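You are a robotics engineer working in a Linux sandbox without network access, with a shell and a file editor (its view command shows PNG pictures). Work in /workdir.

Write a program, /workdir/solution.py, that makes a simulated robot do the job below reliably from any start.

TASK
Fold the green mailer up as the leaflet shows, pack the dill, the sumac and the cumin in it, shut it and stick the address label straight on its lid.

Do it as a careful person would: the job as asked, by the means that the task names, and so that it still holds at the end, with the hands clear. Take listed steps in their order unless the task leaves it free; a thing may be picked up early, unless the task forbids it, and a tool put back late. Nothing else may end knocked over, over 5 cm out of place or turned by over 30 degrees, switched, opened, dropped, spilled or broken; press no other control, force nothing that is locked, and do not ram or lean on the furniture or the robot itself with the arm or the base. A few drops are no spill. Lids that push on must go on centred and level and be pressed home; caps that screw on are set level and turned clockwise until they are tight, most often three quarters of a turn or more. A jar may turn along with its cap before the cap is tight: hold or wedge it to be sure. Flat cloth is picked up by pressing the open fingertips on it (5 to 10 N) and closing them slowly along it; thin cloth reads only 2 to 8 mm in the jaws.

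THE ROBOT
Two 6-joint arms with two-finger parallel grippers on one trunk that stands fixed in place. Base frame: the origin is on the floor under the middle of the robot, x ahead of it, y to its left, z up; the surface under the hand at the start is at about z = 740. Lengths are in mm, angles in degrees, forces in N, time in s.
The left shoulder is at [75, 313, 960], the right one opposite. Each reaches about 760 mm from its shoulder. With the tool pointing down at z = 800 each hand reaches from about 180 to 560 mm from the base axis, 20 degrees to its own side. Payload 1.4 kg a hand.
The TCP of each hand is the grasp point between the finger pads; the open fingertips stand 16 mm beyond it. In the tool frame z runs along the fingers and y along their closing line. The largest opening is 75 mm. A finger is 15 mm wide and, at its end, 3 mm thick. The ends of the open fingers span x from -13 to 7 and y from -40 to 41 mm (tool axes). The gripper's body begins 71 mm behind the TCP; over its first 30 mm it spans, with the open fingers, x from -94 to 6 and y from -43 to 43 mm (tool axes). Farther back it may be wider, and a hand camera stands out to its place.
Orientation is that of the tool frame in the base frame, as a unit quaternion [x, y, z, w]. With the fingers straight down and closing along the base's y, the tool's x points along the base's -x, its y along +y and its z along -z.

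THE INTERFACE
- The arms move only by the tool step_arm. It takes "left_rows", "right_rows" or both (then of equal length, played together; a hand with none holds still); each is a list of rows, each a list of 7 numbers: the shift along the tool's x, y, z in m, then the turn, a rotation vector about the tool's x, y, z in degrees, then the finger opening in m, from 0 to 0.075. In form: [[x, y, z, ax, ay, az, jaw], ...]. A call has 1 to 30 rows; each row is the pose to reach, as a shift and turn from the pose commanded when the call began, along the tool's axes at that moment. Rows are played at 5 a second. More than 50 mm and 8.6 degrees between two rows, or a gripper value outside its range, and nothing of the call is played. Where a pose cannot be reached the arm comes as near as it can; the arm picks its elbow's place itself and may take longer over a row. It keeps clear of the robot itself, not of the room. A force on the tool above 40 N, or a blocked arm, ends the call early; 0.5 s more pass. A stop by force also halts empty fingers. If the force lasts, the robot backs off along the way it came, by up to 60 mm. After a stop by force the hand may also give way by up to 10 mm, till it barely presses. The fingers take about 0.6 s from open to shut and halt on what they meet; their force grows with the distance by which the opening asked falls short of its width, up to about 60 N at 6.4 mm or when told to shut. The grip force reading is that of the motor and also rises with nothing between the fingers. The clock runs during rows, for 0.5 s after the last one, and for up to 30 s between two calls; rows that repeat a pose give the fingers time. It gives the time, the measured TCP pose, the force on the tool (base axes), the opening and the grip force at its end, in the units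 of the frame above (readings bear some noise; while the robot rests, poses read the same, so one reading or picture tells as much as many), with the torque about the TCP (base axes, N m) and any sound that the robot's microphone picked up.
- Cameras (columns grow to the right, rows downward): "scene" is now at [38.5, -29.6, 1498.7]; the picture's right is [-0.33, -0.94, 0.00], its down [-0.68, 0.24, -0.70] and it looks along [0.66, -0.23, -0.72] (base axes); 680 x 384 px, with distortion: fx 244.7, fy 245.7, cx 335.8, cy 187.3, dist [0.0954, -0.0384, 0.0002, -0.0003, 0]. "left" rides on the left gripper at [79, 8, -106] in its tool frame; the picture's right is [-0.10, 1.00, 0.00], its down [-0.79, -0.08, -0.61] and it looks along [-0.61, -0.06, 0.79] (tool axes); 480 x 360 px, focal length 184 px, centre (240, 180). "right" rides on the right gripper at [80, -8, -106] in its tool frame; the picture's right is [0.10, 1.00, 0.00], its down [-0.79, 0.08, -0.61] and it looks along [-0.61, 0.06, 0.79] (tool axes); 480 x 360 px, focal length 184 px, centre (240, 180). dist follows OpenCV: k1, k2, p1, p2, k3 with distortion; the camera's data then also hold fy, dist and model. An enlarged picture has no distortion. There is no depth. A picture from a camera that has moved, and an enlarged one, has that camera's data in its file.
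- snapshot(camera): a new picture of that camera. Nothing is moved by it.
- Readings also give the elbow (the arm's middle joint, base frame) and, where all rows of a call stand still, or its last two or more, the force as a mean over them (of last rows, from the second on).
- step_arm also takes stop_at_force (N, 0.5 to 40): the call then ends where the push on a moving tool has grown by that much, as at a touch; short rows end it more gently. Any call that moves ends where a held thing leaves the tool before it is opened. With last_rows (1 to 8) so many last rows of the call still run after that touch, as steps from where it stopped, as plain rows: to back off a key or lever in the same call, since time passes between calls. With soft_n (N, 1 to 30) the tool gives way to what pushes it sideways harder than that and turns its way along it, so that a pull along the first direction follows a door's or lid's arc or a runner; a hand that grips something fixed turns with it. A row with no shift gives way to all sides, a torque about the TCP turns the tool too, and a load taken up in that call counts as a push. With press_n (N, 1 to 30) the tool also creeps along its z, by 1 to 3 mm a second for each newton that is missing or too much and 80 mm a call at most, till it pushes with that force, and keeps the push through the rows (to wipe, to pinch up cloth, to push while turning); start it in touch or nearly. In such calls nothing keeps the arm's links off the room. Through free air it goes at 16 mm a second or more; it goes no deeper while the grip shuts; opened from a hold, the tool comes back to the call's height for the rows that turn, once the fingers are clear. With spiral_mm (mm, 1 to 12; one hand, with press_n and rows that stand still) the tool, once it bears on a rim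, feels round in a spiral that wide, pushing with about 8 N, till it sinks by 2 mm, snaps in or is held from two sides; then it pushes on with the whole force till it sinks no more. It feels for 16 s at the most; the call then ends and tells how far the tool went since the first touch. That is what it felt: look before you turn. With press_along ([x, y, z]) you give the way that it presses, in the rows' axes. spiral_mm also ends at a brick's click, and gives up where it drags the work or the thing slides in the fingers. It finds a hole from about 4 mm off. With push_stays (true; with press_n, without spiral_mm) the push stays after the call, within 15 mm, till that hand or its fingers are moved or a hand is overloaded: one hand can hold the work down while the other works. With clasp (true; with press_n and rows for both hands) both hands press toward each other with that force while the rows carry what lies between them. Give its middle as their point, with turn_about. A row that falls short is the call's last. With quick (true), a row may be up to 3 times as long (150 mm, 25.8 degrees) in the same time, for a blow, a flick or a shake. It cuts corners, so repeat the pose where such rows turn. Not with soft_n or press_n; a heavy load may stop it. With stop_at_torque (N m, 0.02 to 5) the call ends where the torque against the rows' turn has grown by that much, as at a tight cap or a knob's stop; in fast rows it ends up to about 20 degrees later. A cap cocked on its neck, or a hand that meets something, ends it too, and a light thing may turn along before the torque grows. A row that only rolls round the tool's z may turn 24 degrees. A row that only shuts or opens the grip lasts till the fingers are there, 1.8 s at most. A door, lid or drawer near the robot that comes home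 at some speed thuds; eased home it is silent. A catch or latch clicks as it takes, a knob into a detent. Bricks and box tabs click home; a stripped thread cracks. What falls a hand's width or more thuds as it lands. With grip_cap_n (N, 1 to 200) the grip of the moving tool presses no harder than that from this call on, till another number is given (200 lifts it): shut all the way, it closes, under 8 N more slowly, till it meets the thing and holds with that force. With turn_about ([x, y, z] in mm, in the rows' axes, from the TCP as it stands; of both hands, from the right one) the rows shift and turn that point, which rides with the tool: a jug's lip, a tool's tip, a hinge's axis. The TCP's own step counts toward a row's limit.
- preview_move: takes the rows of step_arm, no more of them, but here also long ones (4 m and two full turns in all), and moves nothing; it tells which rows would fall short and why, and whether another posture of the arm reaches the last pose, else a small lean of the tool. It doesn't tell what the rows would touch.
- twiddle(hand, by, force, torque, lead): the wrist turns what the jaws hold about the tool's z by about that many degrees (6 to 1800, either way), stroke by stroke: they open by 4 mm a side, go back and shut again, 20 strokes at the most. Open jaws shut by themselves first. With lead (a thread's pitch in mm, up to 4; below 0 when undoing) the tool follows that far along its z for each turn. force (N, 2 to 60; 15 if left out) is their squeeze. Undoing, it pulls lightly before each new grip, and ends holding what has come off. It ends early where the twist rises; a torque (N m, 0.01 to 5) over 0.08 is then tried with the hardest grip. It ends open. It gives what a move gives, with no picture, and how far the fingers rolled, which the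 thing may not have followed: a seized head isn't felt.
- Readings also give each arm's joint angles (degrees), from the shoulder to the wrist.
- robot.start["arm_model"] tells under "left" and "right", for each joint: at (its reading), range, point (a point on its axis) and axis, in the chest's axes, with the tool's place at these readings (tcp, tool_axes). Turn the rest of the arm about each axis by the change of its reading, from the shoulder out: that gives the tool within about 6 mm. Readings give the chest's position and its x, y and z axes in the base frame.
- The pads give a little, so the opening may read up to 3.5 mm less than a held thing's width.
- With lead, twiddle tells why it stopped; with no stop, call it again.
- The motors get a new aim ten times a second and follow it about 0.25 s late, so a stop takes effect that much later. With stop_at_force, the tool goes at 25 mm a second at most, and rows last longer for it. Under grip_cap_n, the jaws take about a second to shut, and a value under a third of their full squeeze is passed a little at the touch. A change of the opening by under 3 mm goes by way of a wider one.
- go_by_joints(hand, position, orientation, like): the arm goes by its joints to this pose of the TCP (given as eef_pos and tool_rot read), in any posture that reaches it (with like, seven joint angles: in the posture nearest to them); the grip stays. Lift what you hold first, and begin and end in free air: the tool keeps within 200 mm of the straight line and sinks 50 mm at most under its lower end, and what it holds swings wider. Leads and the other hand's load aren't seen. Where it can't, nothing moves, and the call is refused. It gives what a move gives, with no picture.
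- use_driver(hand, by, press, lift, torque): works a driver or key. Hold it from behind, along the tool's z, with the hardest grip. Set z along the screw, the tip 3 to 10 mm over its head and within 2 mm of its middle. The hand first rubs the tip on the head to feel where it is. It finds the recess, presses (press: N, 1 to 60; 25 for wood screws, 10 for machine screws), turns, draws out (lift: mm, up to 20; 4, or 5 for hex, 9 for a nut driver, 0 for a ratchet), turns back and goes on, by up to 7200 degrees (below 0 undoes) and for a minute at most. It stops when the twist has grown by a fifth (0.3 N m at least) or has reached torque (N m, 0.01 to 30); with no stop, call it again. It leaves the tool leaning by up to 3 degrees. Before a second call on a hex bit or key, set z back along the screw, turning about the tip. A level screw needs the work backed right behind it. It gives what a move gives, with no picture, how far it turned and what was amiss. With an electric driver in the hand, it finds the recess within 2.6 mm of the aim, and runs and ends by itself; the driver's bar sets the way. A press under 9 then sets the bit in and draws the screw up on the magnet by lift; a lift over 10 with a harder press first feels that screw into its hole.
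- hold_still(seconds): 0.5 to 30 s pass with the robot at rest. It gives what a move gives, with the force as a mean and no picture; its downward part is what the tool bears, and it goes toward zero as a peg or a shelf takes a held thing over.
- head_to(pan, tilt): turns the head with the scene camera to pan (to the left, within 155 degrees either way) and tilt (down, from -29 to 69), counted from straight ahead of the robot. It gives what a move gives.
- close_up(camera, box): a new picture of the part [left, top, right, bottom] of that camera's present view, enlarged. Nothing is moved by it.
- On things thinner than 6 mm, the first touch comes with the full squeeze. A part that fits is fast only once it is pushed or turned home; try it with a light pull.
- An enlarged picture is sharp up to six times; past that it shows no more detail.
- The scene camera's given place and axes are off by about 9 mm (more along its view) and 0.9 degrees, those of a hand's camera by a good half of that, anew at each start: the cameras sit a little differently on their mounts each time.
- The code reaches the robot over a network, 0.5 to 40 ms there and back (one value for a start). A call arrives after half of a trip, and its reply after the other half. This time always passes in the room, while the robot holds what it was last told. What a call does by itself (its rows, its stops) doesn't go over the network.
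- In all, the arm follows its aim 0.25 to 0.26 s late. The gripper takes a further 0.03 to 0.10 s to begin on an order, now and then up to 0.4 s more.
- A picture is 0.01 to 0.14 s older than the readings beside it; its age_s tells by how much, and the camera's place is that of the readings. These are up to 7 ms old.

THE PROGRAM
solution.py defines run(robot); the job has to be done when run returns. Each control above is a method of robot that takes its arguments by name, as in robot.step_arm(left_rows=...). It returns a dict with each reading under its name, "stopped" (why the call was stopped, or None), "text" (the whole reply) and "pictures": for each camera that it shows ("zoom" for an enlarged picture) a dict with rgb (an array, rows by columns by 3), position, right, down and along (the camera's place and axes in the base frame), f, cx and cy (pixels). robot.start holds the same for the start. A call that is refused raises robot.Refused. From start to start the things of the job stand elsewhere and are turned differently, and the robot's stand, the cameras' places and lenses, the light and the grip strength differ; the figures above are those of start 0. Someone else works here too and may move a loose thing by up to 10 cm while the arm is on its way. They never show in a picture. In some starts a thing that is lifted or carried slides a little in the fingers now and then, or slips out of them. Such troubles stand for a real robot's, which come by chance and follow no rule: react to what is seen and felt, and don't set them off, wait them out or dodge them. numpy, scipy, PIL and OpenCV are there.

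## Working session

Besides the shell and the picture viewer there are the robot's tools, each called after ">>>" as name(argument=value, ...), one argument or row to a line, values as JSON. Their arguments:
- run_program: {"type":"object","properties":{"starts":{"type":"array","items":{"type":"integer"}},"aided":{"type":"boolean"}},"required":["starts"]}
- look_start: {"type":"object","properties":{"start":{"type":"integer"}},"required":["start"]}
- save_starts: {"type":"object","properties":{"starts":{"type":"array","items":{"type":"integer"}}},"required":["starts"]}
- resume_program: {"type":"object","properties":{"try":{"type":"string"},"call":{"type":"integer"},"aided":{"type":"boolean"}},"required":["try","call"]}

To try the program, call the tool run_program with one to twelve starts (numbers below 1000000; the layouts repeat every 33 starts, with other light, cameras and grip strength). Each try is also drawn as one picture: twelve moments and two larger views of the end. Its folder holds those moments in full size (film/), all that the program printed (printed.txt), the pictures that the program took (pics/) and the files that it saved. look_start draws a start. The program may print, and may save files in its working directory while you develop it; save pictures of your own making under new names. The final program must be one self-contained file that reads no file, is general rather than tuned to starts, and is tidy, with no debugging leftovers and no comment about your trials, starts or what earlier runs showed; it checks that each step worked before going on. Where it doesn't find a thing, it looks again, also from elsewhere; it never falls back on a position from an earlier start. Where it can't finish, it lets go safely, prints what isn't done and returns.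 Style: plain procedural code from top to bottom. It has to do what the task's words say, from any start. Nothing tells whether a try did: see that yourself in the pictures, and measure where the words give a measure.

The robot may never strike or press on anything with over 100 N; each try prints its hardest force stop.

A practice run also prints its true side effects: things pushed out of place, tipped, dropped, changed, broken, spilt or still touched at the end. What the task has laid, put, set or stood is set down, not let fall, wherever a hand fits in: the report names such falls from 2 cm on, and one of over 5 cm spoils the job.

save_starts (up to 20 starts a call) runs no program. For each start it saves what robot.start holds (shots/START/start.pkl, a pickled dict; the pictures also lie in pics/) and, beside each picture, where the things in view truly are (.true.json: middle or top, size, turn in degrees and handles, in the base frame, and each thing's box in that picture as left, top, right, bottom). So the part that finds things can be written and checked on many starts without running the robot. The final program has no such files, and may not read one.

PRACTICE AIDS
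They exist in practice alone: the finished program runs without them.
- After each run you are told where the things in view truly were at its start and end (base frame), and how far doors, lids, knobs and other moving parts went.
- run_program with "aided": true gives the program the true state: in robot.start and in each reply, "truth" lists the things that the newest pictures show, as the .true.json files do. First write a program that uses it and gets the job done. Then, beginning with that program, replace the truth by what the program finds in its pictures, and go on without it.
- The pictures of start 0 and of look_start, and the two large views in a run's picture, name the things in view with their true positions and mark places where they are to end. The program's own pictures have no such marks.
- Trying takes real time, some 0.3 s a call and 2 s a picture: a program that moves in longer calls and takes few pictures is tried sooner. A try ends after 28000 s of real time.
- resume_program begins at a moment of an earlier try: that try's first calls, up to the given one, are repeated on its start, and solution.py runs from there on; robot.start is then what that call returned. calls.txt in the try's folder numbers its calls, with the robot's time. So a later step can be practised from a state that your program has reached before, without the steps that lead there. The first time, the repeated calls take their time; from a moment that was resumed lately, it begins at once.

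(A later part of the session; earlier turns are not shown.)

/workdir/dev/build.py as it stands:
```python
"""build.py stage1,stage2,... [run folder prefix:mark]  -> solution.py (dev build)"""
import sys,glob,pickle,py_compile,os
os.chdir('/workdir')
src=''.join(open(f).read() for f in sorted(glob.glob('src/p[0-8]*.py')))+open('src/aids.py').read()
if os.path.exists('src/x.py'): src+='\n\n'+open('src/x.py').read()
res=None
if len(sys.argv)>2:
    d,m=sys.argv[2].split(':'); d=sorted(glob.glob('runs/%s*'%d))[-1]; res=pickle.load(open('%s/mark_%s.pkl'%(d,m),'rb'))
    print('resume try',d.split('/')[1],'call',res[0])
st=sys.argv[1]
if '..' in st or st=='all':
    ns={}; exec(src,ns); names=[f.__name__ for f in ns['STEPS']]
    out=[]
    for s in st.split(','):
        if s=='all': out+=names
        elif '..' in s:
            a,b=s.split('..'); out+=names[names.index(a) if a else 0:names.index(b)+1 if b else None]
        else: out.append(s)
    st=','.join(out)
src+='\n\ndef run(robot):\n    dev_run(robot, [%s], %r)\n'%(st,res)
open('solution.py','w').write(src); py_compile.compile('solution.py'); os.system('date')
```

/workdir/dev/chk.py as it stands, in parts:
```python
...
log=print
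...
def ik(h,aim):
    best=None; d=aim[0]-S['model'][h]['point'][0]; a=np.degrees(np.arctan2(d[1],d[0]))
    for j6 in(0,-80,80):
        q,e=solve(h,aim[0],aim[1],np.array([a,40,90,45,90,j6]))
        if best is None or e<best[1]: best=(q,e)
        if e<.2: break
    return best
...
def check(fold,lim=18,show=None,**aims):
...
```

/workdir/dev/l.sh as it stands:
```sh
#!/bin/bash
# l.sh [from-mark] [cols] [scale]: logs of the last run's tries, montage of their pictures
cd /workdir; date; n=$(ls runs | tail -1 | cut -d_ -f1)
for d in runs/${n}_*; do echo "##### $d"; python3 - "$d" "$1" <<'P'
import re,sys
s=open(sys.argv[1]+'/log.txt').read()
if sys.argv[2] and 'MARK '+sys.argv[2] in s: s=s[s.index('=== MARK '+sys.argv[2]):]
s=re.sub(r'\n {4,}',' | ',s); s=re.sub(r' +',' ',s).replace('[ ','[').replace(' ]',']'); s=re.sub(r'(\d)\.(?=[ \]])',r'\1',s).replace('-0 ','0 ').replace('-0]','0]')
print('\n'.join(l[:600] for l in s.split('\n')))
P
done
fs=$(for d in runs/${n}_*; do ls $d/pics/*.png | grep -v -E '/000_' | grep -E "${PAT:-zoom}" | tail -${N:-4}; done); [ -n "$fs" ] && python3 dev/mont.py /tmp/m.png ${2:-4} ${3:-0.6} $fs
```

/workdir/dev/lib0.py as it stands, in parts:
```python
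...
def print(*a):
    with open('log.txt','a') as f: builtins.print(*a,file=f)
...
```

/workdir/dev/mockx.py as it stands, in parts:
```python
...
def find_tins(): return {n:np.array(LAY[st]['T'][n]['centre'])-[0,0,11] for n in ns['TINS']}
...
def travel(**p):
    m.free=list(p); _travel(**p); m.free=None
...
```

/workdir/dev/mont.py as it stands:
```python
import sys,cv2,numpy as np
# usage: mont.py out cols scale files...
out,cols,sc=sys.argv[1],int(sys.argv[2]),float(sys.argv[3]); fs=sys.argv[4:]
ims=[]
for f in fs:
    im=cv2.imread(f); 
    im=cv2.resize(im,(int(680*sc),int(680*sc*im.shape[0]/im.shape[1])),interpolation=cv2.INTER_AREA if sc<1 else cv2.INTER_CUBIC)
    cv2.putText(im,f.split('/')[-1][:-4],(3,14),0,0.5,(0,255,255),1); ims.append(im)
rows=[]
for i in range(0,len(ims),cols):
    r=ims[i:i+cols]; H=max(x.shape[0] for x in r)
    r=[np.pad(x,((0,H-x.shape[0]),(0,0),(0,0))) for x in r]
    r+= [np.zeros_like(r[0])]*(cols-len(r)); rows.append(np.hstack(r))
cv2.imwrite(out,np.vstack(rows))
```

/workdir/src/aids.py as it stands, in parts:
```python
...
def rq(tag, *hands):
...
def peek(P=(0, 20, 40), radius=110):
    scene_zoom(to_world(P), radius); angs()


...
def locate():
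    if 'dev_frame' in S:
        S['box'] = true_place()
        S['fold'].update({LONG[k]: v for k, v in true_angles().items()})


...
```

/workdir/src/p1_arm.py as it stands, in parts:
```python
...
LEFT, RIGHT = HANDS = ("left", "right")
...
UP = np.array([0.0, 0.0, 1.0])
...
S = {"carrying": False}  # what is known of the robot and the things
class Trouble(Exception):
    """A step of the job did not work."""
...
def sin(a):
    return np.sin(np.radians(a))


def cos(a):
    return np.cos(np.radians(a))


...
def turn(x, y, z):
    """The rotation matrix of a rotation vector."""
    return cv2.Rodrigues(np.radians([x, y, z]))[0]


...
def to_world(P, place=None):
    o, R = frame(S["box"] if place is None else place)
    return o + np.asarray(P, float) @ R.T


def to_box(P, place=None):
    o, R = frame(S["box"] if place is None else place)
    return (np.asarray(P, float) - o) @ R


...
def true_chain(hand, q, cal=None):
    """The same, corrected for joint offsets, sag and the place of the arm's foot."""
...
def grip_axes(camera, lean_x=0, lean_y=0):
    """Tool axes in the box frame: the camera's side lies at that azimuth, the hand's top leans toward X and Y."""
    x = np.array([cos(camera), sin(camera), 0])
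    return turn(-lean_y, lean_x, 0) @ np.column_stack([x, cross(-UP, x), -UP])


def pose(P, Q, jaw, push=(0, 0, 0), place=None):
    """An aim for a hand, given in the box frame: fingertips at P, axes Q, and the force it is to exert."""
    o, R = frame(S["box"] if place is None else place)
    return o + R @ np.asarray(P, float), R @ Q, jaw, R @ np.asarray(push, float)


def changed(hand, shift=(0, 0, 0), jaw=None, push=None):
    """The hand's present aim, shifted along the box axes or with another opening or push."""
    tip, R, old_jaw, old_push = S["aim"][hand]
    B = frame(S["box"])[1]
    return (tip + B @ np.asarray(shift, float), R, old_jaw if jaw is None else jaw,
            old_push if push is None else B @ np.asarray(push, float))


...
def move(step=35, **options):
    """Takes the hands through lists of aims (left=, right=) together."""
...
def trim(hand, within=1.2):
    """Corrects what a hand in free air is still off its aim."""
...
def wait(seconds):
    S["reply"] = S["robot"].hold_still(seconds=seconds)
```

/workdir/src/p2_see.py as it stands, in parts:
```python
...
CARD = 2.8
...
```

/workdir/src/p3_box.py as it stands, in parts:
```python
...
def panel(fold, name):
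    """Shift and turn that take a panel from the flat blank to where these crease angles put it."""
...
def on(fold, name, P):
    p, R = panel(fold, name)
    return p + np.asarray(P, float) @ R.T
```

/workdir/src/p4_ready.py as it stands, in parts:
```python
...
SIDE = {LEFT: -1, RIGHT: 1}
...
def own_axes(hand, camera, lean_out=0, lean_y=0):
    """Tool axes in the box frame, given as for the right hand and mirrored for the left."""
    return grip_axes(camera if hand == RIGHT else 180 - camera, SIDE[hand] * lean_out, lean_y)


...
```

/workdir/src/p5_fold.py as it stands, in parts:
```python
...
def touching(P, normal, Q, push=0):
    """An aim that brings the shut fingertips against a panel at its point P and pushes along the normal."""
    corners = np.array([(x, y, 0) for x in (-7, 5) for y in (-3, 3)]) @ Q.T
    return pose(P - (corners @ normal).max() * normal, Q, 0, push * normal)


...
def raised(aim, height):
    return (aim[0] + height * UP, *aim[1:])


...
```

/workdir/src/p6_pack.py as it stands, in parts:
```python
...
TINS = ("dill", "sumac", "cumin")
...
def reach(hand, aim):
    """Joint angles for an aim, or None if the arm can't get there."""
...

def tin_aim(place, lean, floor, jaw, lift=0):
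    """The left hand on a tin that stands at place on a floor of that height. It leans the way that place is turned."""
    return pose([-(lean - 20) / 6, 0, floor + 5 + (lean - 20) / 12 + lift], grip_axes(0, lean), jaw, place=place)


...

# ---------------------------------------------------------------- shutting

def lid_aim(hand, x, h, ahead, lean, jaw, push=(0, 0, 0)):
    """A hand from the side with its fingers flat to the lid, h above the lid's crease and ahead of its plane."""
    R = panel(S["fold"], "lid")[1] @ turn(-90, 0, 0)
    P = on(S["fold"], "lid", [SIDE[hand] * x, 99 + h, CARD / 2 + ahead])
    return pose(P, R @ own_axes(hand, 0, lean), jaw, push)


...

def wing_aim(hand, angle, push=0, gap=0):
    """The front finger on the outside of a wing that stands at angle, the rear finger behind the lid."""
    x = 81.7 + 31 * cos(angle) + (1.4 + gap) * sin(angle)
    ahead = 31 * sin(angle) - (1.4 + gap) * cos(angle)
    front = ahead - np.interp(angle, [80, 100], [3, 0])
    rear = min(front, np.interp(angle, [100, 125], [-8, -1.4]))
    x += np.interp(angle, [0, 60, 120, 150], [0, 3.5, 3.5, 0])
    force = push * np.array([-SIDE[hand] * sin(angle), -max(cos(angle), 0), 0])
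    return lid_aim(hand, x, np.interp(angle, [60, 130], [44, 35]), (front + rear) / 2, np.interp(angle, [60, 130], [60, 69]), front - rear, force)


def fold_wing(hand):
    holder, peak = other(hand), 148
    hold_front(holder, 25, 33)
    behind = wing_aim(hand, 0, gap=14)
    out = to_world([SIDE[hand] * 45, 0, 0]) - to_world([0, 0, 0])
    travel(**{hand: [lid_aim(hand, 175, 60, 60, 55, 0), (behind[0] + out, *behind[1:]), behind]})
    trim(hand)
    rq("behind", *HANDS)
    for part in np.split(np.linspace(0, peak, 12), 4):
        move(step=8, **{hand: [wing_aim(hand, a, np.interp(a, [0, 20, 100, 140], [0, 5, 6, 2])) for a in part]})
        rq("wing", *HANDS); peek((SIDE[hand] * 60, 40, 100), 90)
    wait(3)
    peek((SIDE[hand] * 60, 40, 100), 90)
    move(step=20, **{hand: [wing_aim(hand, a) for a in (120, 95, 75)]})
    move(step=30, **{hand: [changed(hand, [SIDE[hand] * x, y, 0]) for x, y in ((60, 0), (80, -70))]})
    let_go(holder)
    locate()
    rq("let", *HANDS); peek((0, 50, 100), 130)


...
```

>>> resume_program(
  try="043_start27",
  call=194,
  aided=true,
)

```text
start 27: the program ran to its end; ended at 458 s after 80 calls; force stops 0; side effects: none; picture: runs/045_start27/film.png
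truly, at the start (base frame, mm): green mailer middle [412.0, 40.0, 741.0], turned -95.0 degrees; dill middle [583.0, 469.0, 759.0], turned 109.0 degrees; green mailer inside top [416.0, 40.0, 743.0], turned -95.0 degrees; sumac middle [503.0, 441.0, 759.0], turned 109.0 degrees; cumin middle [422.0, 414.0, 759.0], turned 109.0 degrees; address label middle [474.0, -328.0, 815.0], turned -94.0 degrees; label feeder middle [521.0, -331.0, 777.0], turned -94.0 degrees; green mailer right inner wall middle [397.0, -138.0, 741.0], turned to 0.0 degrees (shut 90.0, open 0.0); green mailer right wall top middle [399.0, -109.0, 741.0], turned to -0.0 degrees (shut 90.0, open 0.0); white parcel board middle [503.0, 441.0, 744.0], turned 109.0 degrees; green mailer right outer wall middle [402.0, -79.0, 741.0], turned to -0.0 degrees (shut 90.0, open 0.0); green mailer right front ear middle [332.0, -63.0, 741.0], turned to -0.0 degrees (shut 90.0, open 0.0); green mailer right back ear middle [474.0, -75.0, 741.0], turned to 0.0 degrees (shut 90.0, open 0.0)
truly, at the end (base frame, mm): green mailer middle [404.0, 39.0, 741.0], turned -91.0 degrees; dill middle [409.0, -9.0, 754.0], turned 30.0 degrees; green mailer inside top [408.0, 39.0, 743.0], turned -91.0 degrees; sumac middle [406.0, 34.0, 754.0], turned 28.0 degrees; cumin middle [413.0, 83.0, 754.0], turned 30.0 degrees; address label middle [474.0, -328.0, 815.0], turned -94.0 degrees; green mailer left lid wing middle [463.0, 140.0, 839.0], turned to 0.1 degrees (shut 90.0, open 0.0); green mailer right lid wing middle [460.0, -62.0, 839.0], turned to 0.0 degrees (shut 90.0, open 0.0); green mailer left wall top middle [405.0, 130.0, 795.0], turned to 82.3 degrees (shut 90.0, open 0.0); green mailer left back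 ear middle [435.0, 129.0, 768.0], turned to 89.3 degrees (shut 90.0, open 0.0); green mailer left outer wall middle [405.0, 133.0, 768.0], turned to 89.5 degrees (shut 90.0, open 0.0); green mailer left inner wall middle [405.0, 126.0, 770.0], turned to 96.9 degrees (shut 90.0, open 0.0); green mailer tuck flap middle [470.0, 39.0, 906.0], turned to 0.7 degrees (shut 90.0, open 0.0); green mailer left front ear middle [377.0, 130.0, 767.0], turned to 89.3 degrees (shut 90.0, open 0.0); green mailer lid middle [462.0, 39.0, 839.0], turned to -1.0 degrees (shut 90.0, open 0.0); green mailer right wall top middle [403.0, -51.0, 795.0], turned to 79.5 degrees (shut 90.0, open 0.0)
truly, parts that move: green mailer right inner wall turns from 90 (shut) to 0 (open) degrees: 0 at the start, 0 to 107.5 on the way, 99.6 at the end; green mailer right wall top turns from 90 (shut) to 0 (open) degrees: -0 at the start, -0.4 to 79.7 on the way, 79.5 at the end; green mailer right outer wall turns from 90 (shut) to 0 (open) degrees: -0 at the start, -0 to 90.4 on the way, 89.5 at the end; green mailer right front ear turns from 90 (shut) to 0 (open) degrees: -0 at the start, -0 to 91.9 on the way, 89.3 at the end; green mailer right back ear turns from 90 (shut) to 0 (open) degrees: 0 at the start, 0 to 91.6 on the way, 89.3 at the end; green mailer left front ear turns from 90 (shut) to 0 (open) degrees: 89.3 at the start, 89.3 to 89.9 on the way, 89.3 at the end; green mailer left inner wall turns from 90 (shut) to 0 (open) degrees: 98.1 at the start, 96.9 to 98.7 on the way, 96.9 at the end; green mailer left outer wall turns from 90 (shut) to 0 (open) degrees: 89.5 at the start, 89.4 to 90.5 on the way, 89.5 at the end
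```

```bash
cd /workdir; N=4 dev/l.sh change_hands 2 0.9
```

```text
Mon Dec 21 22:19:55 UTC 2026
##### runs/045_start27
=== MARK change_hands 202 t360
#204 t365 lifted L[-94 -10 74] e[-6 -5 -3] F[0 2 -3] op8.6 g58 R[228 -17 46] e[0 -5 0] F[0 0 1] | box[390 39 -87] off[-4 -6 0] z59 tilt2
#206 t368 under L[-93 -11 71] e[-5 -6 -3] F[-4 -3 0] op8.6 g58 R[189 -13 75] e[1 -1 -2] F[0 0 -3] | riw=8 rwt=9 row=14 off[-4 -6 0] z53 tilt4 | off[-4 -6 0] z53 tilt4
#208 t371 up L[-89 -5 13] e[2 0 -1] F[-5 -3 8] op8.7 g58 R[110 -15 77] e[-2 -1 1] F[1 -1 2] op55.5 g0 | row=87 rfe=89 rbe=89 box[398 31 -86]
#211 t376 rolled L[-90 -5 13] e[1 0 -1] F[-3 -4 10] op8.7 g58 R[90 -9 20] e[1 3 2] F[3 -3 8] op9.3 g9 | riw=108 rwt=73 row=90
 #213 TEXT heard: click
 #213 TEXT stopped in row 2 (right hand): the held thing left the tool; the commanded pose is now the measured one
 #213 STOPPED stopped in row 2 (right hand): the held thing left the tool; the commanded pose is now the measured one
#214 t379 press R[91 -10 14] e[2 2 0] F[-2 3 2] op9.6 g3 | riw=101 rwt=80
#216 t380 press R[90 -10 13] e[1 2 3] F[2 -1 6] op9.6 g3
#218 t381 open R[89 -7 12] e[0 5 3] F[1 0 3] op30.6 g0
=== MARK roll_right 221 t381 | liw=97
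{'riw': 99.6, 'rwt': 79.5, 'row': 89.5, 'rfe': 89.3, 'rbe': 89.3, 'liw': 96.9, 'lwt': 82.3, 'lfe': 89.3, 'low': 89.4, 'lbe': 89.3, 'bw': 84.0, 'fw': 87.1, 'lwg': 0.1, 'lid': -1.3, 'rwg': 0.0, 'tuck': 0.7}
=== MARK free_box 231 t391
{'dill': 20, 'sumac': 20, 'cumin': 20} {'cumin': -48, 'sumac': 0, 'dill': 48}
#237 t398 tin L[-419 226 16] e[0 4 3] F[1 2 2] op40.9 g34
#241 t407 set L[52 5 10] e[4 5 2] F[-3 -3 3] op40.9 g34 | box[402 29 -86]
#249 t420 tin L[-399 140 13] e[0 2 0] F[1 -2 0] op41.0 g33
#255 t430 set L[7 9 10] e[7 9 3] F[0 0 3] op41.0 g33 | box[408 33 -89]
#264 t441 tin L[-376 28 13] e[0 0 0] F[1 -3 4] op41.1 g39
 #268 TEXT the left forearm leant on something, up to 5 N
#268 t449 set L[-41 12 13] e[7 12 5] F[-2 -2 3] r[3 -2 0] op41.1 g38
 #269 TEXT the left forearm leant on something, up to 7 N
 #270 TEXT the left forearm leant on something, up to 5 N | box[412 34 -91]
{'dill': array([47.9, 5.8, 3]), 'sumac': array([5 , 2.1, 3]), 'cumin': array([-44.2, 8.2, 3])}
=== MARK pack 272 t454
UNREACH right [-20 89.7 172.9] [31.6 70.8 15 80 52.5 -51.8] 39.6
TROUBLE a pose is out of the right arm's reach
```

View /tmp/m.png

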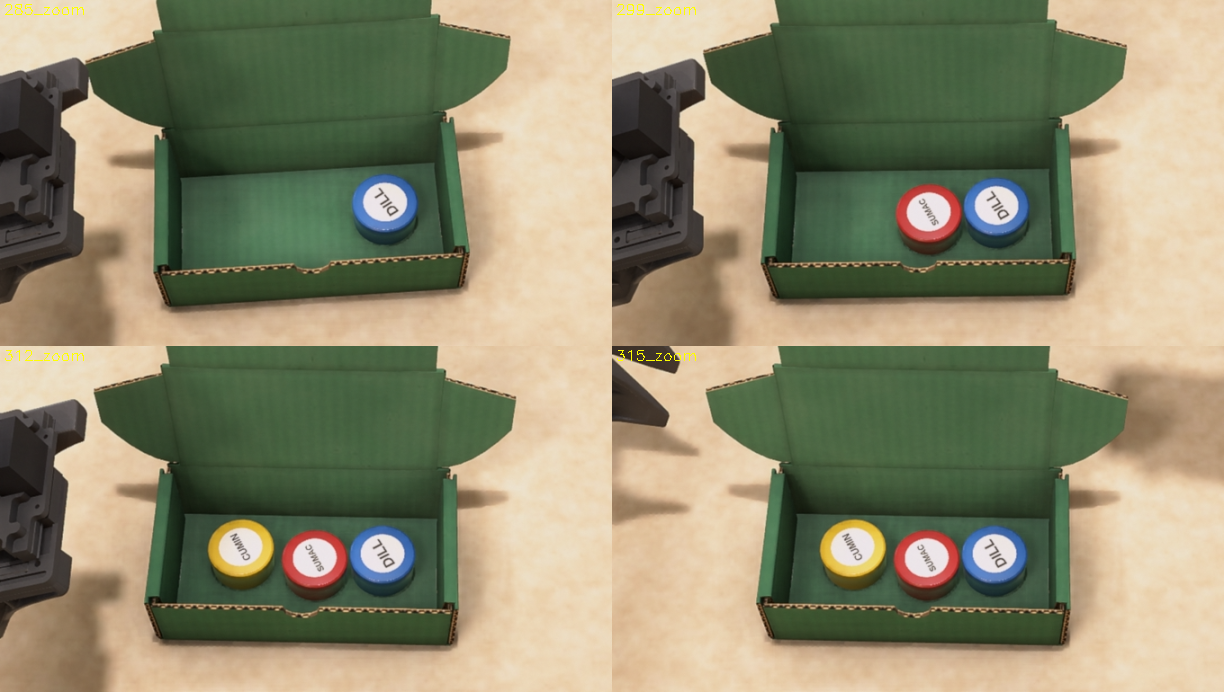

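```bash
cd /workdir; cat > /tmp/c6.py <<'E'
exec(open('/workdir/dev/chk.py').read())
F={'back':84,'front':87,'lid':0,'tuck':0}
for h in HANDS: F.update({h+' outer':90,h+' top':82,h+' inner':98,h+' back ear':90,h+' front ear':90})
S['fold']=F
for box in ([408,33,-89],[372,-30,-90]):
  S['box']=np.array(box,float)
  for rot in (0,20,35):
    for slot in (-46,48):
      goal=[*to_world([slot,0,0])[:2],S['box'][2]+180+rot]
      for lift in (0,60): print(box,rot,slot,lift,check(F,lim=15,left=tin_aim(goal,20,CARD,46,lift)))
E
python3 /tmp/c6.py; cat /tmp/c5.py | head -40
```

```text
[408, 33, -89] 0 -46 0 Ltipm-base 3, Ltipm-table 6, Lfinp-lid 8, Lfinp-lwg 9, Lfinm-fw 10, Lfinp-bw 13, lwrist-tuck -8, lyawm-tuck 25
[408, 33, -89] 0 -46 60 Lfinp-lid 15, Lfinp-tuck 15
[408, 33, -89] 0 48 0 Ltipm-base 3, Ltipm-table 6, Lfinp-lid 8, Lfinm-riw 10, Lfinm-fw 10, Lfinm-rwt 10, Lfinp-rwg 11, Lfinp-bw 13, Lfinp-rbe 14, Lfinm-rfe 14, lwrist-tuck -3, lyawm-tuck 26
[408, 33, -89] 0 48 60 Lfinp-lid 15, Lfinp-tuck 15
[408, 33, -89] 20 -46 0 Lfinp-lid -5, Lbody-tuck 2, Ltipm-base 3, Lfinp-liw 4, Lfinm-fw 5, Lfinp-lwt 5, Ltipm-table 6, Lfinp-lbe 10, Lfinp-low 11, Lfinp-bw 11, Ltipm-fw 15, lwrist-tuck 1
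[408, 33, -89] 20 -46 60 Lfinp-tuck 2, Lfinp-lid 10
[408, 33, -89] 20 48 0 Lfinp-rwg -5, Lfinp-lid -3, Lfinm-riw 1, Lfinm-rwt 1, Ltipm-base 3, Lbody-tuck 3, Lfinm-fw 5, Ltipm-table 6, Lfinm-row 7, Lfinm-rfe 8, Ltipm-riw 8, Lfinp-bw 11, Ltipm-rfe 12, Ltipm-rwt 13, Ltipm-fw 15, lwrist-tuck 5
[408, 33, -89] 20 48 60 Lfinp-tuck 5, Lfinp-lid 10, Lfinp-rwg 14
[408, 33, -89] 35 -46 0 Lfinp-lid -12, Lbody-tuck -4, Lfinp-liw -1, Lfinp-lwt -0, Ltipm-base 3, Lfinm-fw 4, Lfinp-low 6, Ltipm-table 6, Lfinp-lbe 6, Lfinp-bw 9, Ltipp-liw 11, Ltipp-lbe 14, Ltipp-bw 14, lwrist-tuck 6
[408, 33, -89] 35 -46 60 Lfinp-tuck -6, Lfinp-lid 5
[408, 33, -89] 35 48 0 Lfinp-lid -12, Lbody-tuck -4, Lfinm-riw -3, Lfinm-rwt -2, Lbody-rwg 2, Ltipm-base 3, Lfinm-row 4, Ltipm-riw 4, Lfinm-fw 4, Ltipm-table 6, Lfinm-rfe 7, Ltipm-rfe 8, Lfinp-bw 9, Ltipm-row 11, Ltipm-rwt 12, Ltipp-bw 14, lwrist-tuck 11
[408, 33, -89] 35 48 60 Lfinp-tuck -6, Lfinp-lid 5
[372, -30, -90] 0 -46 0 Ltipm-base 3, Ltipm-table 6, Lfinp-lid 8, Lfinp-lwg 9, Lfinm-fw 10, Lfinp-bw 13, lwrist-tuck -4, lyawm-tuck 26
[372, -30, -90] 0 -46 60 Lfinp-lid 15, Lfinp-tuck 15
[372, -30, -90] 0 48 0 Ltipm-base 3, Ltipm-table 6, Lfinp-lid 8, Lfinm-riw 10, Lfinm-fw 10, Lfinm-rwt 10, Lfinp-rwg 11, Lfinp-bw 13, Lfinp-rbe 14, Lfinm-rfe 14, lwrist-tuck 0
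[372, -30, -90] 0 48 60 Lfinp-lid 15, Lfinp-tuck 15
[372, -30, -90] 20 -46 0 Lfinp-lid -5, Lbody-tuck 2, Ltipm-base 3, Lfinp-liw 4, Lfinm-fw 5, Lfinp-lwt 5, Ltipm-table 6, Lfinp-lbe 10, Lfinp-low 11, Lfinp-bw 11, Ltipm-fw 15, lwrist-tuck 5
[372, -30, -90] 20 -46 60 Lfinp-tuck 2, Lfinp-lid 10
[372, -30, -90] 20 48 0 Lfinp-rwg -5, Lfinp-lid -3, Lfinm-riw 1, Lfinm-rwt 1, Ltipm-base 3, Lbody-tuck 3, Lfinm-fw 5, Ltipm-table 6, Lfinm-row 7, Lfinm-rfe 8, Ltipm-riw 8, Lfinp-bw 11, Ltipm-rfe 12, Ltipm-rwt 13, Ltipm-fw 15, lwrist-tuck 9
[372, -30, -90] 20 48 60 Lfinp-tuck 5, Lfinp-lid 10, Lfinp-rwg 14
[372, -30, -90] 35 -46 0 Lfinp-lid -12, Lbody-tuck -4, Lfinp-liw -1, Lfinp-lwt -0, Ltipm-base 3, Lfinm-fw 4, Lfinp-low 6, Ltipm-table 6, Lfinp-lbe 6, Lfinp-bw 9, Ltipp-liw 11, Ltipp-lbe 14, Ltipp-bw 14, lwrist-tuck 10
[372, -30, -90] 35 -46 60 Lfinp-tuck -6, Lfinp-lid 5
[372, -30, -90] 35 48 0 Lfinp-lid -12, Lbody-tuck -4, Lfinm-riw -3, Lfinm-rwt -2, Lbody-rwg 2, Ltipm-base 3, Lfinm-row 4, Ltipm-riw 4, Lfinm-fw 4, Ltipm-table 6, Lfinm-rfe 7, Ltipm-rfe 8, Lfinp-bw 9, Ltipm-row 11, Ltipm-rwt 12, Ltipp-bw 14, lwrist-tuck 14
[372, -30, -90] 35 48 60 Lfinp-tuck -6, Lfinp-lid 5
exec(open('/workdir/dev/chk.py').read())
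S['box']=np.array([396,33,-87.])
f={'back':84,'lid':-1,'front':87}
for h in HANDS: f.update({h+' outer':90,h+' top':82,h+' inner':97,h+' back ear':90,h+' front ear':90})
S['fold']=f; ims=[]
def short_(t): return t
for t in (0,45,90,128): print('tuck',t,check(dict(f,tuck=t),lim=8,show=ims if t in(0,128) else None,left=lid_aim(LEFT,64,35,0,68,3),right=tuck_aim(t)))
f['tuck']=72
for a in (0,40,70,90,120,148): print('wing',a,check({**f,'right wing':a},lim=5,show=ims if a in(90,148) else None,left=front_grip(LEFT,3,25,33),right=wing_aim(RIGHT,a)))
f['right wing']=85
print("lw",check({**f,"left wing":148},lim=8,right=front_grip(RIGHT,3,25,33),left=wing_aim(LEFT,148)))
f['left wing']=85
for a,t in ((0,0),(25,0),(52,0),(52,115),(70,115),(90,0)): 
    A=shut_aim(a,t); print('shut',a,t,round(A[2]),to_box(A[0]),check({**f,'back':87 if a>20 else 84,'lid':a,'tuck':t or (72 if a<60 else 92)},lim=8,show=ims if t else None,left=press_roll(LEFT,57),right=A))
geo.sheet(ims)
```

```bash
cd /workdir; cat > /tmp/c6.py <<'E'
exec(open('/workdir/dev/chk.py').read())
F={'back':84,'front':87,'lid':0,'tuck':0}
for h in HANDS: F.update({h+' outer':90,h+' top':82,h+' inner':98,h+' back ear':90,h+' front ear':90})
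S['fold']=F
def flt(s): return ', '.join(t for t in s.split(', ') if 'base' not in t and 'table' not in t)
for box in ([408,33,-89],):
  S['box']=np.array(box,float)
  for lean in (10,20,30,40,50):
    for slot in (-46,48):
      goal=[*to_world([slot,-6,0])[:2],S['box'][2]+180]
      a=tin_aim(goal,lean,CARD,46,0); q,e=ik(LEFT,a); P=true_chain(LEFT,q)[2]
      print(lean,slot,to_box(P[3]),to_box(P[4]),to_box(P[5]),flt(check(F,lim=6,left=a)))
E
python3 /tmp/c6.py
```

```text
10 -46 [-40.2 -12.1 267.7] [-13.4  26.2 198.1] [-29.9  -6.  159.3] Lfinm-fw 5, lwrist-tuck -2
10 48 [ 51.8 -12.5 267.6] [ 85.5  22.  198.9] [ 64.1  -6.  159.3] Lfinm-riw -0, Lfinm-rwt 0, Lfinm-rfe 5, Lfinm-fw 5, Lfinp-rbe 6, lwrist-tuck 5
20 -46 [-74.1 -17.8 266.8] [-46.8  27.2 201.5] [-54.9  -6.  160.9] Lfinm-fw 4, lwrist-tuck -2
20 48 [ 15.5 -19.  266. ] [ 52.5  22.7 203.4] [ 39.   -6.1 160.9] Lfinm-fw 4, lwrist-tuck 2
30 -46 [-106.1  -22.9  260. ] [-79.7  27.9 198.6] [-79.7  -6.  157.9] Lfinm-fw 4, lwrist-tuck -2
30 48 [-19.  -25.6 258.1] [ 19.8  23.  201.8] [ 14.3  -6.  157.9] Lfinm-fw 4, Lcam-lwt 4, Lcam-liw 5, lwrist-tuck 2
40 -46 [-135.4  -27.5  247.5] [-111.2   28.4  189.9] [-103.4   -6.   150.3] Lfinm-liw -2, Lfinm-lwt -2, Lfinm-fw 2, Lfinp-lbe 2, Lfinm-lfe 3, Lfinm-low 4, lwrist-tuck 10
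40 48 [-50.9 -32.4 243.9] [-11.5  22.9 194.7] [ -9.4  -6.  150.3] Lcam-low -8, Lcam-lwt -7, Lcam-lfe -3, Lcam-lbe -2, Lcam-liw -1, Lfinm-fw 2, lwrist-tuck 0
50 -46 [-161.5  -32.   229.8] [-140.    28.5  175.9] [-125.3   -6.   138.5] Lfinm-liw -11, Lfinm-lwt -11, Lfinm-lfe -6, Lfinp-lbe -6, Lfinm-low -6, Lfinm-fw 1
50 48 [-79.7 -39.7 223.5] [-40.5  22.1 182.4] [-31.3  -6.  138.5] Lstalk-low -6, Lstalk-lwt -6, Lstalk-liw -1, Lcam-lfe -1, Lcam-lbe -1, Lfinm-fw -1, lwrist-tuck -0
```

```bash
cd /workdir; python3 - <<'E'
import re
s=open('src/p6_pack.py').read()
a=s.index('def tin_aim'); b=s.index('# ---------------------------------------------------------------- shutting')
s=s[:a]+'''def tin_aim(P, heading, lean, jaw, lift=0, tilt=(0, 0, 0)):
    """The left hand on a tin that stands on the point P. It leans toward the heading, and tilts the tin with it."""
    R = turn(0, 0, heading) @ turn(*tilt)
    slant = np.linalg.norm(tilt)
    middle = P + (21 * sin(slant) + 11 * cos(slant) + lift) * UP
    return middle + R @ [(20 - lean) / 6, 0, (lean - 20) / 12 - 6], R @ grip_axes(0, lean), jaw, np.zeros(3)


def tin_approach(P, others):
    """The most upright way to take the tin at P: the heading toward which the hand leans, and its lean."""
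    shoulder = S["model"][LEFT]["point"][0]
    toward = np.degrees(np.arctan2(shoulder[1] - P[1], shoulder[0] - P[0]))
    for lean in range(20, 51, 5):
        for swing in (-30, -15, 0, 15):
            aim = tin_aim(P, toward + swing, lean, 64)
            camera = aim[0] + aim[1] @ [88, 0, -134]
            q = reach(LEFT, aim)
            if q is not None and q[2] > 40 and all(np.linalg.norm(camera - other) > 62 for other in others):
                return toward + swing, lean
    raise Trouble("a tin is out of reach")


def pack_tin(name, slot):
    tins = find_tins()
    P = tins.pop(name)
    heading, lean = tin_approach(P, tins.values())

    def over_box(x, y, lift, jaw=36):
        return tin_aim(to_world([x, y, CARD]), S["box"][2] + 180, lean, jaw, lift, (-8, min(0, 26 - lean), 0))

    travel(left=[tin_aim(P, heading, lean, 66, lift) for lift in (90, 32)])
    trim(LEFT)
    move(step=12, left=[tin_aim(P, heading, lean, 66)])
    move(left=[tin_aim(P, heading, lean, jaw) for jaw in (50, 38, 36, 36)])
    rq("tin", LEFT)
    S["carrying"] = True
    move(step=30, left=[tin_aim(P, heading, lean, 36, 40), over_box(-170, -45, 72), over_box(slot, -20, 72), over_box(slot, 3, 58)])
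    trim(LEFT)
    move(step=14, left=[over_box(slot, 3, 8)])
    move(step=3, left=[over_box(slot, 3, 0)])
    rq("set", LEFT)
    S["carrying"] = False
    move(left=[over_box(slot, 3, 0, jaw) for jaw in (45, 52, 52)])
    move(step=30, left=[over_box(slot, -2, 60, 52), over_box(slot, -20, 72, 52), over_box(-170, -45, 90, 60)])
    locate()
    peek()


def pack():
    for name, slot in zip(TINS, (48, 0, -48)):
        pack_tin(name, slot)
    log({k: to_box(v) for k, v in find_tins().items()})


'''+s[b:]
open('src/p6_pack.py','w').write(s)
E
cat > /tmp/c6.py <<'E'
exec(open('/workdir/dev/chk.py').read())
F={'back':84,'front':87,'lid':0,'tuck':0}
for h in HANDS: F.update({h+' outer':90,h+' top':82,h+' inner':98,h+' back ear':90,h+' front ear':90})
S['fold']=F
def flt(s): return ', '.join(t for t in s.split(', ') if 'base' not in t and 'table' not in t)
S['box']=np.array([408,33,-89.])
for lean in (20,50):
  for slot in (-48,48):
    a=tin_aim(to_world([slot,3,CARD]),S['box'][2]+180,lean,46,0,(-8,min(0,26-lean),0)); print(lean,slot,to_box(a[0]),flt(check(F,lim=10,left=a)))
def tuck_aim(angle,x,lean,ly):
    fold = dict(S["fold"], tuck=angle)
    return touching(on(fold, "tuck", [x, 222, 0]), panel(fold, "tuck")[1][:, 2], own_axes(RIGHT, 0, lean, ly), 0)
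for box in ([415,40,-90],[415,-40,-90],[372,0,-90]):
  S['box']=np.array(box,float)
  for lid in (0,25):
    F['lid']=lid
    for x,lean in ((-20,40),(0,50)):
      for t in (0,128):
        a=tuck_aim(t,x,lean,-5); q,e=ik(RIGHT,a)
        print(box,lid,x,lean,t,q.round(),flt(check(dict(F,tuck=t),lim=8,right=a,left=lid_aim(LEFT,64,35,0,68,3))))
E
python3 /tmp/c6.py
```

```text
20 -48 [-48.    3.8  10.7] Lfinm-fw 7, lwrist-tuck 16
20 48 [48.   3.8 10.7] Lfinm-fw 7, Lfinm-riw 8, Lfinm-rwt 9, lwrist-tuck 21
50 -48 [-44.9   3.6  16.5] Lfinm-fw 9, lwrist-tuck 16
50 48 [51.1  3.6 16.5] Lfinm-fw 9, lwrist-tuck 20
[415, 40, -90] 0 -20 40 0 [ 34.  45.  59.  47.  61. -48.] Rtipp-tuck -5, Lfinm-lid 0, Lfinm-lwg 0, Ltipm-lid 0, Ltipm-lwg 0, Rfinp-tuck 3, Lfinm-tuck 6
[415, 40, -90] 0 -20 40 128 [ 37.  37.  82.  30.  62. -45.] Rtipm-tuck 0, Lfinm-lid 0, Lfinm-lwg 0, Ltipm-lid 0, Ltipm-lwg 0, Lfinm-tuck 2, Ltipm-tuck 7
[415, 40, -90] 0 0 50 0 [ 29.  37.  77.  32.  51. -48.] Rtipp-tuck -5, Rfinp-tuck -1, Lfinm-lid 0, Lfinm-lwg 0, Ltipm-lid 0, Ltipm-lwg 0, Lfinm-tuck 6
[415, 40, -90] 0 0 50 128 [ 32.  32.  96.  16.  52. -45.] Rtipm-tuck 0, Lfinm-lid 0, Lfinm-lwg 0, Ltipm-lid 0, Ltipm-lwg 0, Lfinm-tuck 2, Ltipm-tuck 7
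[415, 40, -90] 25 -20 40 0 [ 38.  33.  79.  36.  63. -44.] Rtipp-tuck -0, Lfinm-lid 0, Lfinm-lwg 0, Ltipm-lid 0, Ltipm-lwg 0, Lfinm-tuck 6, Rfinp-tuck 6
[415, 40, -90] 25 -20 40 128 [ 39.  34.  93.  22.  64. -43.] Rtipm-tuck 0, Lfinm-lid 0, Lfinm-lwg 0, Ltipm-lid 0, Ltipm-lwg 0, Lfinm-tuck 2, Ltipm-tuck 7
[415, 40, -90] 25 0 50 0 [ 33.  27.  94.  22.  53. -45.] Rtipp-tuck 0, Lfinm-lid 0, Lfinm-lwg 0, Ltipm-lid 0, Ltipm-lwg 0, Rfinp-tuck 2, Lfinm-tuck 6
[415, 40, -90] 25 0 50 128 [ 34.  29. 106.   8.  54. -43.] Rtipm-tuck 0, Lfinm-lid 0, Lfinm-lwg 0, Ltipm-lid 0, Ltipm-lwg 0, Lfinm-tuck 2, Ltipm-tuck 7
[415, -40, -90] 0 -20 40 0 [ 26.  35.  74.  46.  57. -57.] Rtipp-tuck -5, Lfinm-lid 0, Lfinm-lwg 0, Ltipm-lid 0, Ltipm-lwg 0, Rfinp-tuck 3, Lfinm-tuck 6
[415, -40, -90] 0 -20 40 128 [ 28.  29.  95.  30.  58. -54.] Rtipm-tuck 0, Lfinm-lid 0, Lfinm-lwg 0, Ltipm-lid 0, Ltipm-lwg 0, Lfinm-tuck 2, Ltipm-tuck 7
[415, -40, -90] 0 0 50 0 [ 20.  31.  85.  36.  46. -59.] Rtipp-tuck -5, Rfinp-tuck -1, Lfinm-lid 0, Lfinm-lwg 0, Ltipm-lid 0, Ltipm-lwg 0, Lfinm-tuck 6
[415, -40, -90] 0 0 50 128 [ 22.  26. 104.  20.  47. -56.] Rtipm-tuck 0, Lfinm-lid 0, Lfinm-lwg 0, Ltipm-lid 0, Ltipm-lwg 0, Lfinm-tuck 2, Ltipm-tuck 7
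[415, -40, -90] 25 -20 40 0 [ 29.  24.  92.  37.  58. -53.] Rtipp-tuck -0, Lfinm-lid 0, Lfinm-lwg 0, Ltipm-lid 0, Ltipm-lwg 0, Lfinm-tuck 6, Rfinp-tuck 6
[415, -40, -90] 25 -20 40 128 [ 30.  25. 105.  22.  59. -52.] Rtipm-tuck 0, Lfinm-lid 0, Lfinm-lwg 0, Ltipm-lid 0, Ltipm-lwg 0, Lfinm-tuck 2, Ltipm-tuck 7
[415, -40, -90] 25 0 50 0 [ 23.  20. 102.  28.  47. -55.] Rtipp-tuck 0, Lfinm-lid 0, Lfinm-lwg 0, Ltipm-lid 0, Ltipm-lwg 0, Rfinp-tuck 2, Lfinm-tuck 6
[415, -40, -90] 25 0 50 128 [ 24.  22. 114.  13.  48. -54.] Rtipm-tuck 0, Lfinm-lid 0, Lfinm-lwg 0, Ltipm-lid 0, Ltipm-lwg 0, Lfinm-tuck 2, Ltipm-tuck 7
[372, 0, -90] 0 -20 40 0 [ 33.  30.  83.  38.  60. -49.] Rtipp-tuck -5, Lfinm-lid 0, Lfinm-lwg 0, Ltipm-lid 0, Ltipm-lwg 0, Rfinp-tuck 3, Lfinm-tuck 6
[372, 0, -90] 0 -20 40 128 [ 36.  25. 101.  23.  62. -46.] Rtipm-tuck 0, Lfinm-lid 0, Lfinm-lwg 0, Ltipm-lid 0, Ltipm-lwg 0, Lfinm-tuck 2, Ltipm-tuck 7
[372, 0, -90] 0 0 50 0 [ 27.  25.  95.  26.  50. -50.] Rtipp-tuck -5, Rfinp-tuck -1, Lfinm-lid 0, Lfinm-lwg 0, Ltipm-lid 0, Ltipm-lwg 0, Lfinm-tuck 6
[372, 0, -90] 0 0 50 128 [ 30.  21. 112.  11.  51. -47.] Rtipm-tuck 0, Lfinm-lid 0, Lfinm-lwg 0, Ltipm-lid 0, Ltipm-lwg 0, Lfinm-tuck 2, Ltipm-tuck 7
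[372, 0, -90] 25 -20 40 0 [ 37.  20.  98.  31.  62. -45.] Rtipp-tuck -0, Lfinm-lid 0, Lfinm-lwg 0, Ltipm-lid 0, Ltipm-lwg 0, Lfinm-tuck 6, Rfinp-tuck 6
[372, 0, -90] 25 -20 40 128 [ 39.  22. 110.  16.  63. -44.] Rtipm-tuck 0, Lfinm-lid 0, Lfinm-lwg 0, Ltipm-lid 0, Ltipm-lwg 0, Lfinm-tuck 2, Ltipm-tuck 7
[372, 0, -90] 25 0 50 0 [ 31.  15. 110.  19.  52. -46.] Rtipp-tuck 0, Lfinm-lid 0, Lfinm-lwg 0, Ltipm-lid 0, Ltipm-lwg 0, Rfinp-tuck 2, Lfinm-tuck 6
[372, 0, -90] 25 0 50 128 [ 33.  18. 121.   3.  53. -45.] Rtipm-tuck 0, Lfinm-lid 0, Lfinm-lwg 0, Ltipm-lid 0, Ltipm-lwg 0, Lfinm-tuck 2, Ltipm-tuck 7
```

```bash
cd /workdir; python3 - <<'E'
s=open('src/p6_pack.py').read()
a=s.index('def tuck_aim'); b=s.index('def wing_aim')
s=s[:a]+'''def tuck_aim(angle, push=0, gap=0, x=-15):
    fold = dict(S["fold"], tuck=angle)
    return touching(on(fold, "tuck", [x, 222, -gap]), panel(fold, "tuck")[1][:, 2], own_axes(RIGHT, 0, 42, -5), push)


def fold_tuck():
    """The left hand holds the lid by its edge while the right bends the tuck flap over."""
    peak = 128
    travel(left=[lid_aim(LEFT, 170, 70, 0, 60, 40), lid_aim(LEFT, 145, 56, 0, 66, 40)])
    move(step=20, left=[lid_aim(LEFT, 64, 32, 0, 68, 40)])
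    trim(LEFT)
    move(left=[lid_aim(LEFT, 64, 32, 0, 68, jaw) for jaw in (20, 8, 0, 0)])
    locate()
    S["fold"]["lid"] = 22
    held = lid_aim(LEFT, 64, 32, 0, 68, 0)
    travel(left=[held], right=[raised(changed(RIGHT), 40), tuck_aim(0, gap=18, x=150)])
    move(step=25, right=[tuck_aim(0, gap=18)])
    rq("lid held", *HANDS); peek((0, 30, 120), 130)
    for part in np.split(np.linspace(0, peak, 12), 3):
        pushes = [tuck_aim(a, np.interp(a, [0, 25, peak], [0, 9, 11])) for a in part]
        move(step=8, right=pushes, left=[(*held[:3], -aim[3] * [1, 1, 0]) for aim in pushes])
        rq("tuck", *HANDS); peek((0, 30, 120), 130)
    wait(2)
    peek((0, 30, 120), 130)
    move(step=15, right=[tuck_aim(a) for a in np.linspace(peak, 60, 4)] + [tuck_aim(60, gap=15)], left=[held])
    S["fold"]["lid"] = 4
    move(step=30, right=[changed(RIGHT, d) for d in ([60, -10, 40], [170, -40, 0])], left=[held, lid_aim(LEFT, 64, 32, 0, 68, 0)])
    move(step=30, left=[changed(LEFT, jaw=40), changed(LEFT, [-90, 0, 20], jaw=40), changed(LEFT, [-110, -70, 20], jaw=40)])
    locate()
    rq("let", *HANDS); peek((0, 30, 100), 130)


'''+s[b:]
open('src/p6_pack.py','w').write(s)
E
python3 dev/build.py all; python3 dev/mock2.py 27 | grep -v 'wrist wrist' | tail -8;  python3 dev/build.py pack..shut 045_start27:free_box
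```

```text
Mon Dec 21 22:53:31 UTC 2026
  -- roll_right 125 312
call 129 left body 7 camc row 4
  -- free_box 130 321
  -- pack 154 371
call 158 card (-9.8, 'Lfinm', 'lwg') row 2/14
calls 164 clock 392
UNREACH left [-174.   -18.4  105.7] [ -12.7   30.   116.5   63.4   25.4 -116. ] 12.9
TROUBLE a pose is out of the left arm's reach
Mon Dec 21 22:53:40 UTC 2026
resume try 045_start27 call 231
```

```bash
cd /workdir; python3 - <<'E'
s=open('src/p6_pack.py').read()
s=s.replace('''changed(LEFT, [-90, 0, 20], jaw=40), changed(LEFT, [-110, -70, 20], jaw=40)])''','''changed(LEFT, [-85, 0, 25], jaw=40), beside(LEFT)])''')
s=s.replace('''def tuck_aim(''','''def beside(hand):
    return pose([SIDE[hand] * 180, -20, 115], own_axes(hand, -15, 35, -5), 40)


def tuck_aim(''')
s=s.replace('''[changed(hand, [SIDE[hand] * x, y, 0]) for x, y in ((60, 0), (80, -70))]''','''[changed(hand, [SIDE[hand] * 60, 0, 10]), beside(hand)]''')
open('src/p6_pack.py','w').write(s)
E
python3 dev/build.py all; python3 dev/mock2.py 27 | grep -v 'wrist wrist' | tail -7;  python3 dev/build.py pack..shut 045_start27:free_box
```

```text
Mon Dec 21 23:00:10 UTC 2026
  -- pack 154 371
call 158 card (-9.8, 'Lfinm', 'lwg') row 2/14
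  -- fold_tuck 165 394
  -- right_wing 177 414
  -- left_wing 189 435
  -- shut 199 459
calls 199 clock 459
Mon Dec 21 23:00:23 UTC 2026
resume try 045_start27 call 231
```

>>> resume_program(
  try="045_start27",
  call=231,
  aided=true,
)

```text
start 27: the program ran to its end; ended at 570 s after 133 calls; force stops 0; side effects: none; picture: runs/046_start27/film.png
truly, at the start (base frame, mm): green mailer middle [412.0, 40.0, 741.0], turned -95.0 degrees; dill middle [583.0, 469.0, 759.0], turned 109.0 degrees; green mailer inside top [416.0, 40.0, 743.0], turned -95.0 degrees; sumac middle [503.0, 441.0, 759.0], turned 109.0 degrees; cumin middle [422.0, 414.0, 759.0], turned 109.0 degrees; address label middle [474.0, -328.0, 815.0], turned -94.0 degrees; label feeder middle [521.0, -331.0, 777.0], turned -94.0 degrees; green mailer right inner wall middle [397.0, -138.0, 741.0], turned to 0.0 degrees (shut 90.0, open 0.0); green mailer right wall top middle [399.0, -109.0, 741.0], turned to -0.0 degrees (shut 90.0, open 0.0); white parcel board middle [503.0, 441.0, 744.0], turned 109.0 degrees; green mailer right outer wall middle [402.0, -79.0, 741.0], turned to -0.0 degrees (shut 90.0, open 0.0); green mailer right front ear middle [332.0, -63.0, 741.0], turned to -0.0 degrees (shut 90.0, open 0.0); green mailer right back ear middle [474.0, -75.0, 741.0], turned to 0.0 degrees (shut 90.0, open 0.0)
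truly, at the end (base frame, mm): green mailer middle [377.0, 24.0, 741.0], turned -95.0 degrees; dill middle [376.0, -22.0, 754.0], turned 25.0 degrees; green mailer inside top [381.0, 24.0, 743.0], turned -95.0 degrees; sumac middle [378.0, 25.0, 754.0], turned 29.0 degrees; cumin middle [380.0, 73.0, 754.0], turned 27.0 degrees; green mailer right lid wing middle [391.0, -79.0, 834.0], turned to -1.5 degrees (shut 90.0, open 0.0); green mailer right wall top middle [369.0, -66.0, 795.0], turned to 88.5 degrees (shut 90.0, open 0.0); green mailer left lid wing middle [409.0, 122.0, 834.0], turned to -2.4 degrees (shut 90.0, open 0.0); green mailer right outer wall middle [369.0, -69.0, 768.0], turned to 89.5 degrees (shut 90.0, open 0.0); green mailer right inner wall middle [370.0, -62.0, 769.0], turned to 90.7 degrees (shut 90.0, open 0.0); green mailer left wall top middle [385.0, 114.0, 795.0], turned to 88.2 degrees (shut 90.0, open 0.0); green mailer right back ear middle [395.0, -68.0, 766.0], turned to 89.4 degrees (shut 90.0, open 0.0); green mailer tuck flap middle [364.0, 25.0, 891.0], turned to 1.8 degrees (shut 90.0, open 0.0); green mailer left outer wall middle [385.0, 117.0, 768.0], turned to 89.5 degrees (shut 90.0, open 0.0); green mailer left front ear middle [359.0, 116.0, 766.0], turned to 89.4 degrees (shut 90.0, open 0.0); green mailer left inner wall middle [385.0, 110.0, 769.0], turned to 91.0 degrees (shut 90.0, open 0.0)
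truly, parts that move: green mailer right inner wall turns from 90 (shut) to 0 (open) degrees: 0 at the start, 0 to 107.5 on the way, 90.7 at the end; green mailer right wall top turns from 90 (shut) to 0 (open) degrees: -0 at the start, -0.4 to 88.5 on the way, 88.5 at the end; green mailer right outer wall turns from 90 (shut) to 0 (open) degrees: -0 at the start, -0 to 90.4 on the way, 89.5 at the end; green mailer right front ear turns from 90 (shut) to 0 (open) degrees: -0 at the start, -0 to 91.9 on the way, 89.4 at the end; green mailer right back ear turns from 90 (shut) to 0 (open) degrees: 0 at the start, 0 to 91.6 on the way, 89.4 at the end; green mailer left front ear turns from 90 (shut) to 0 (open) degrees: 89.3 at the start, 89.3 to 89.9 on the way, 89.4 at the end; green mailer left inner wall turns from 90 (shut) to 0 (open) degrees: 98.1 at the start, 91 to 98.7 on the way, 91 at the end; green mailer left outer wall turns from 90 (shut) to 0 (open) degrees: 89.5 at the start, 89.4 to 90.5 on the way, 89.5 at the end
```

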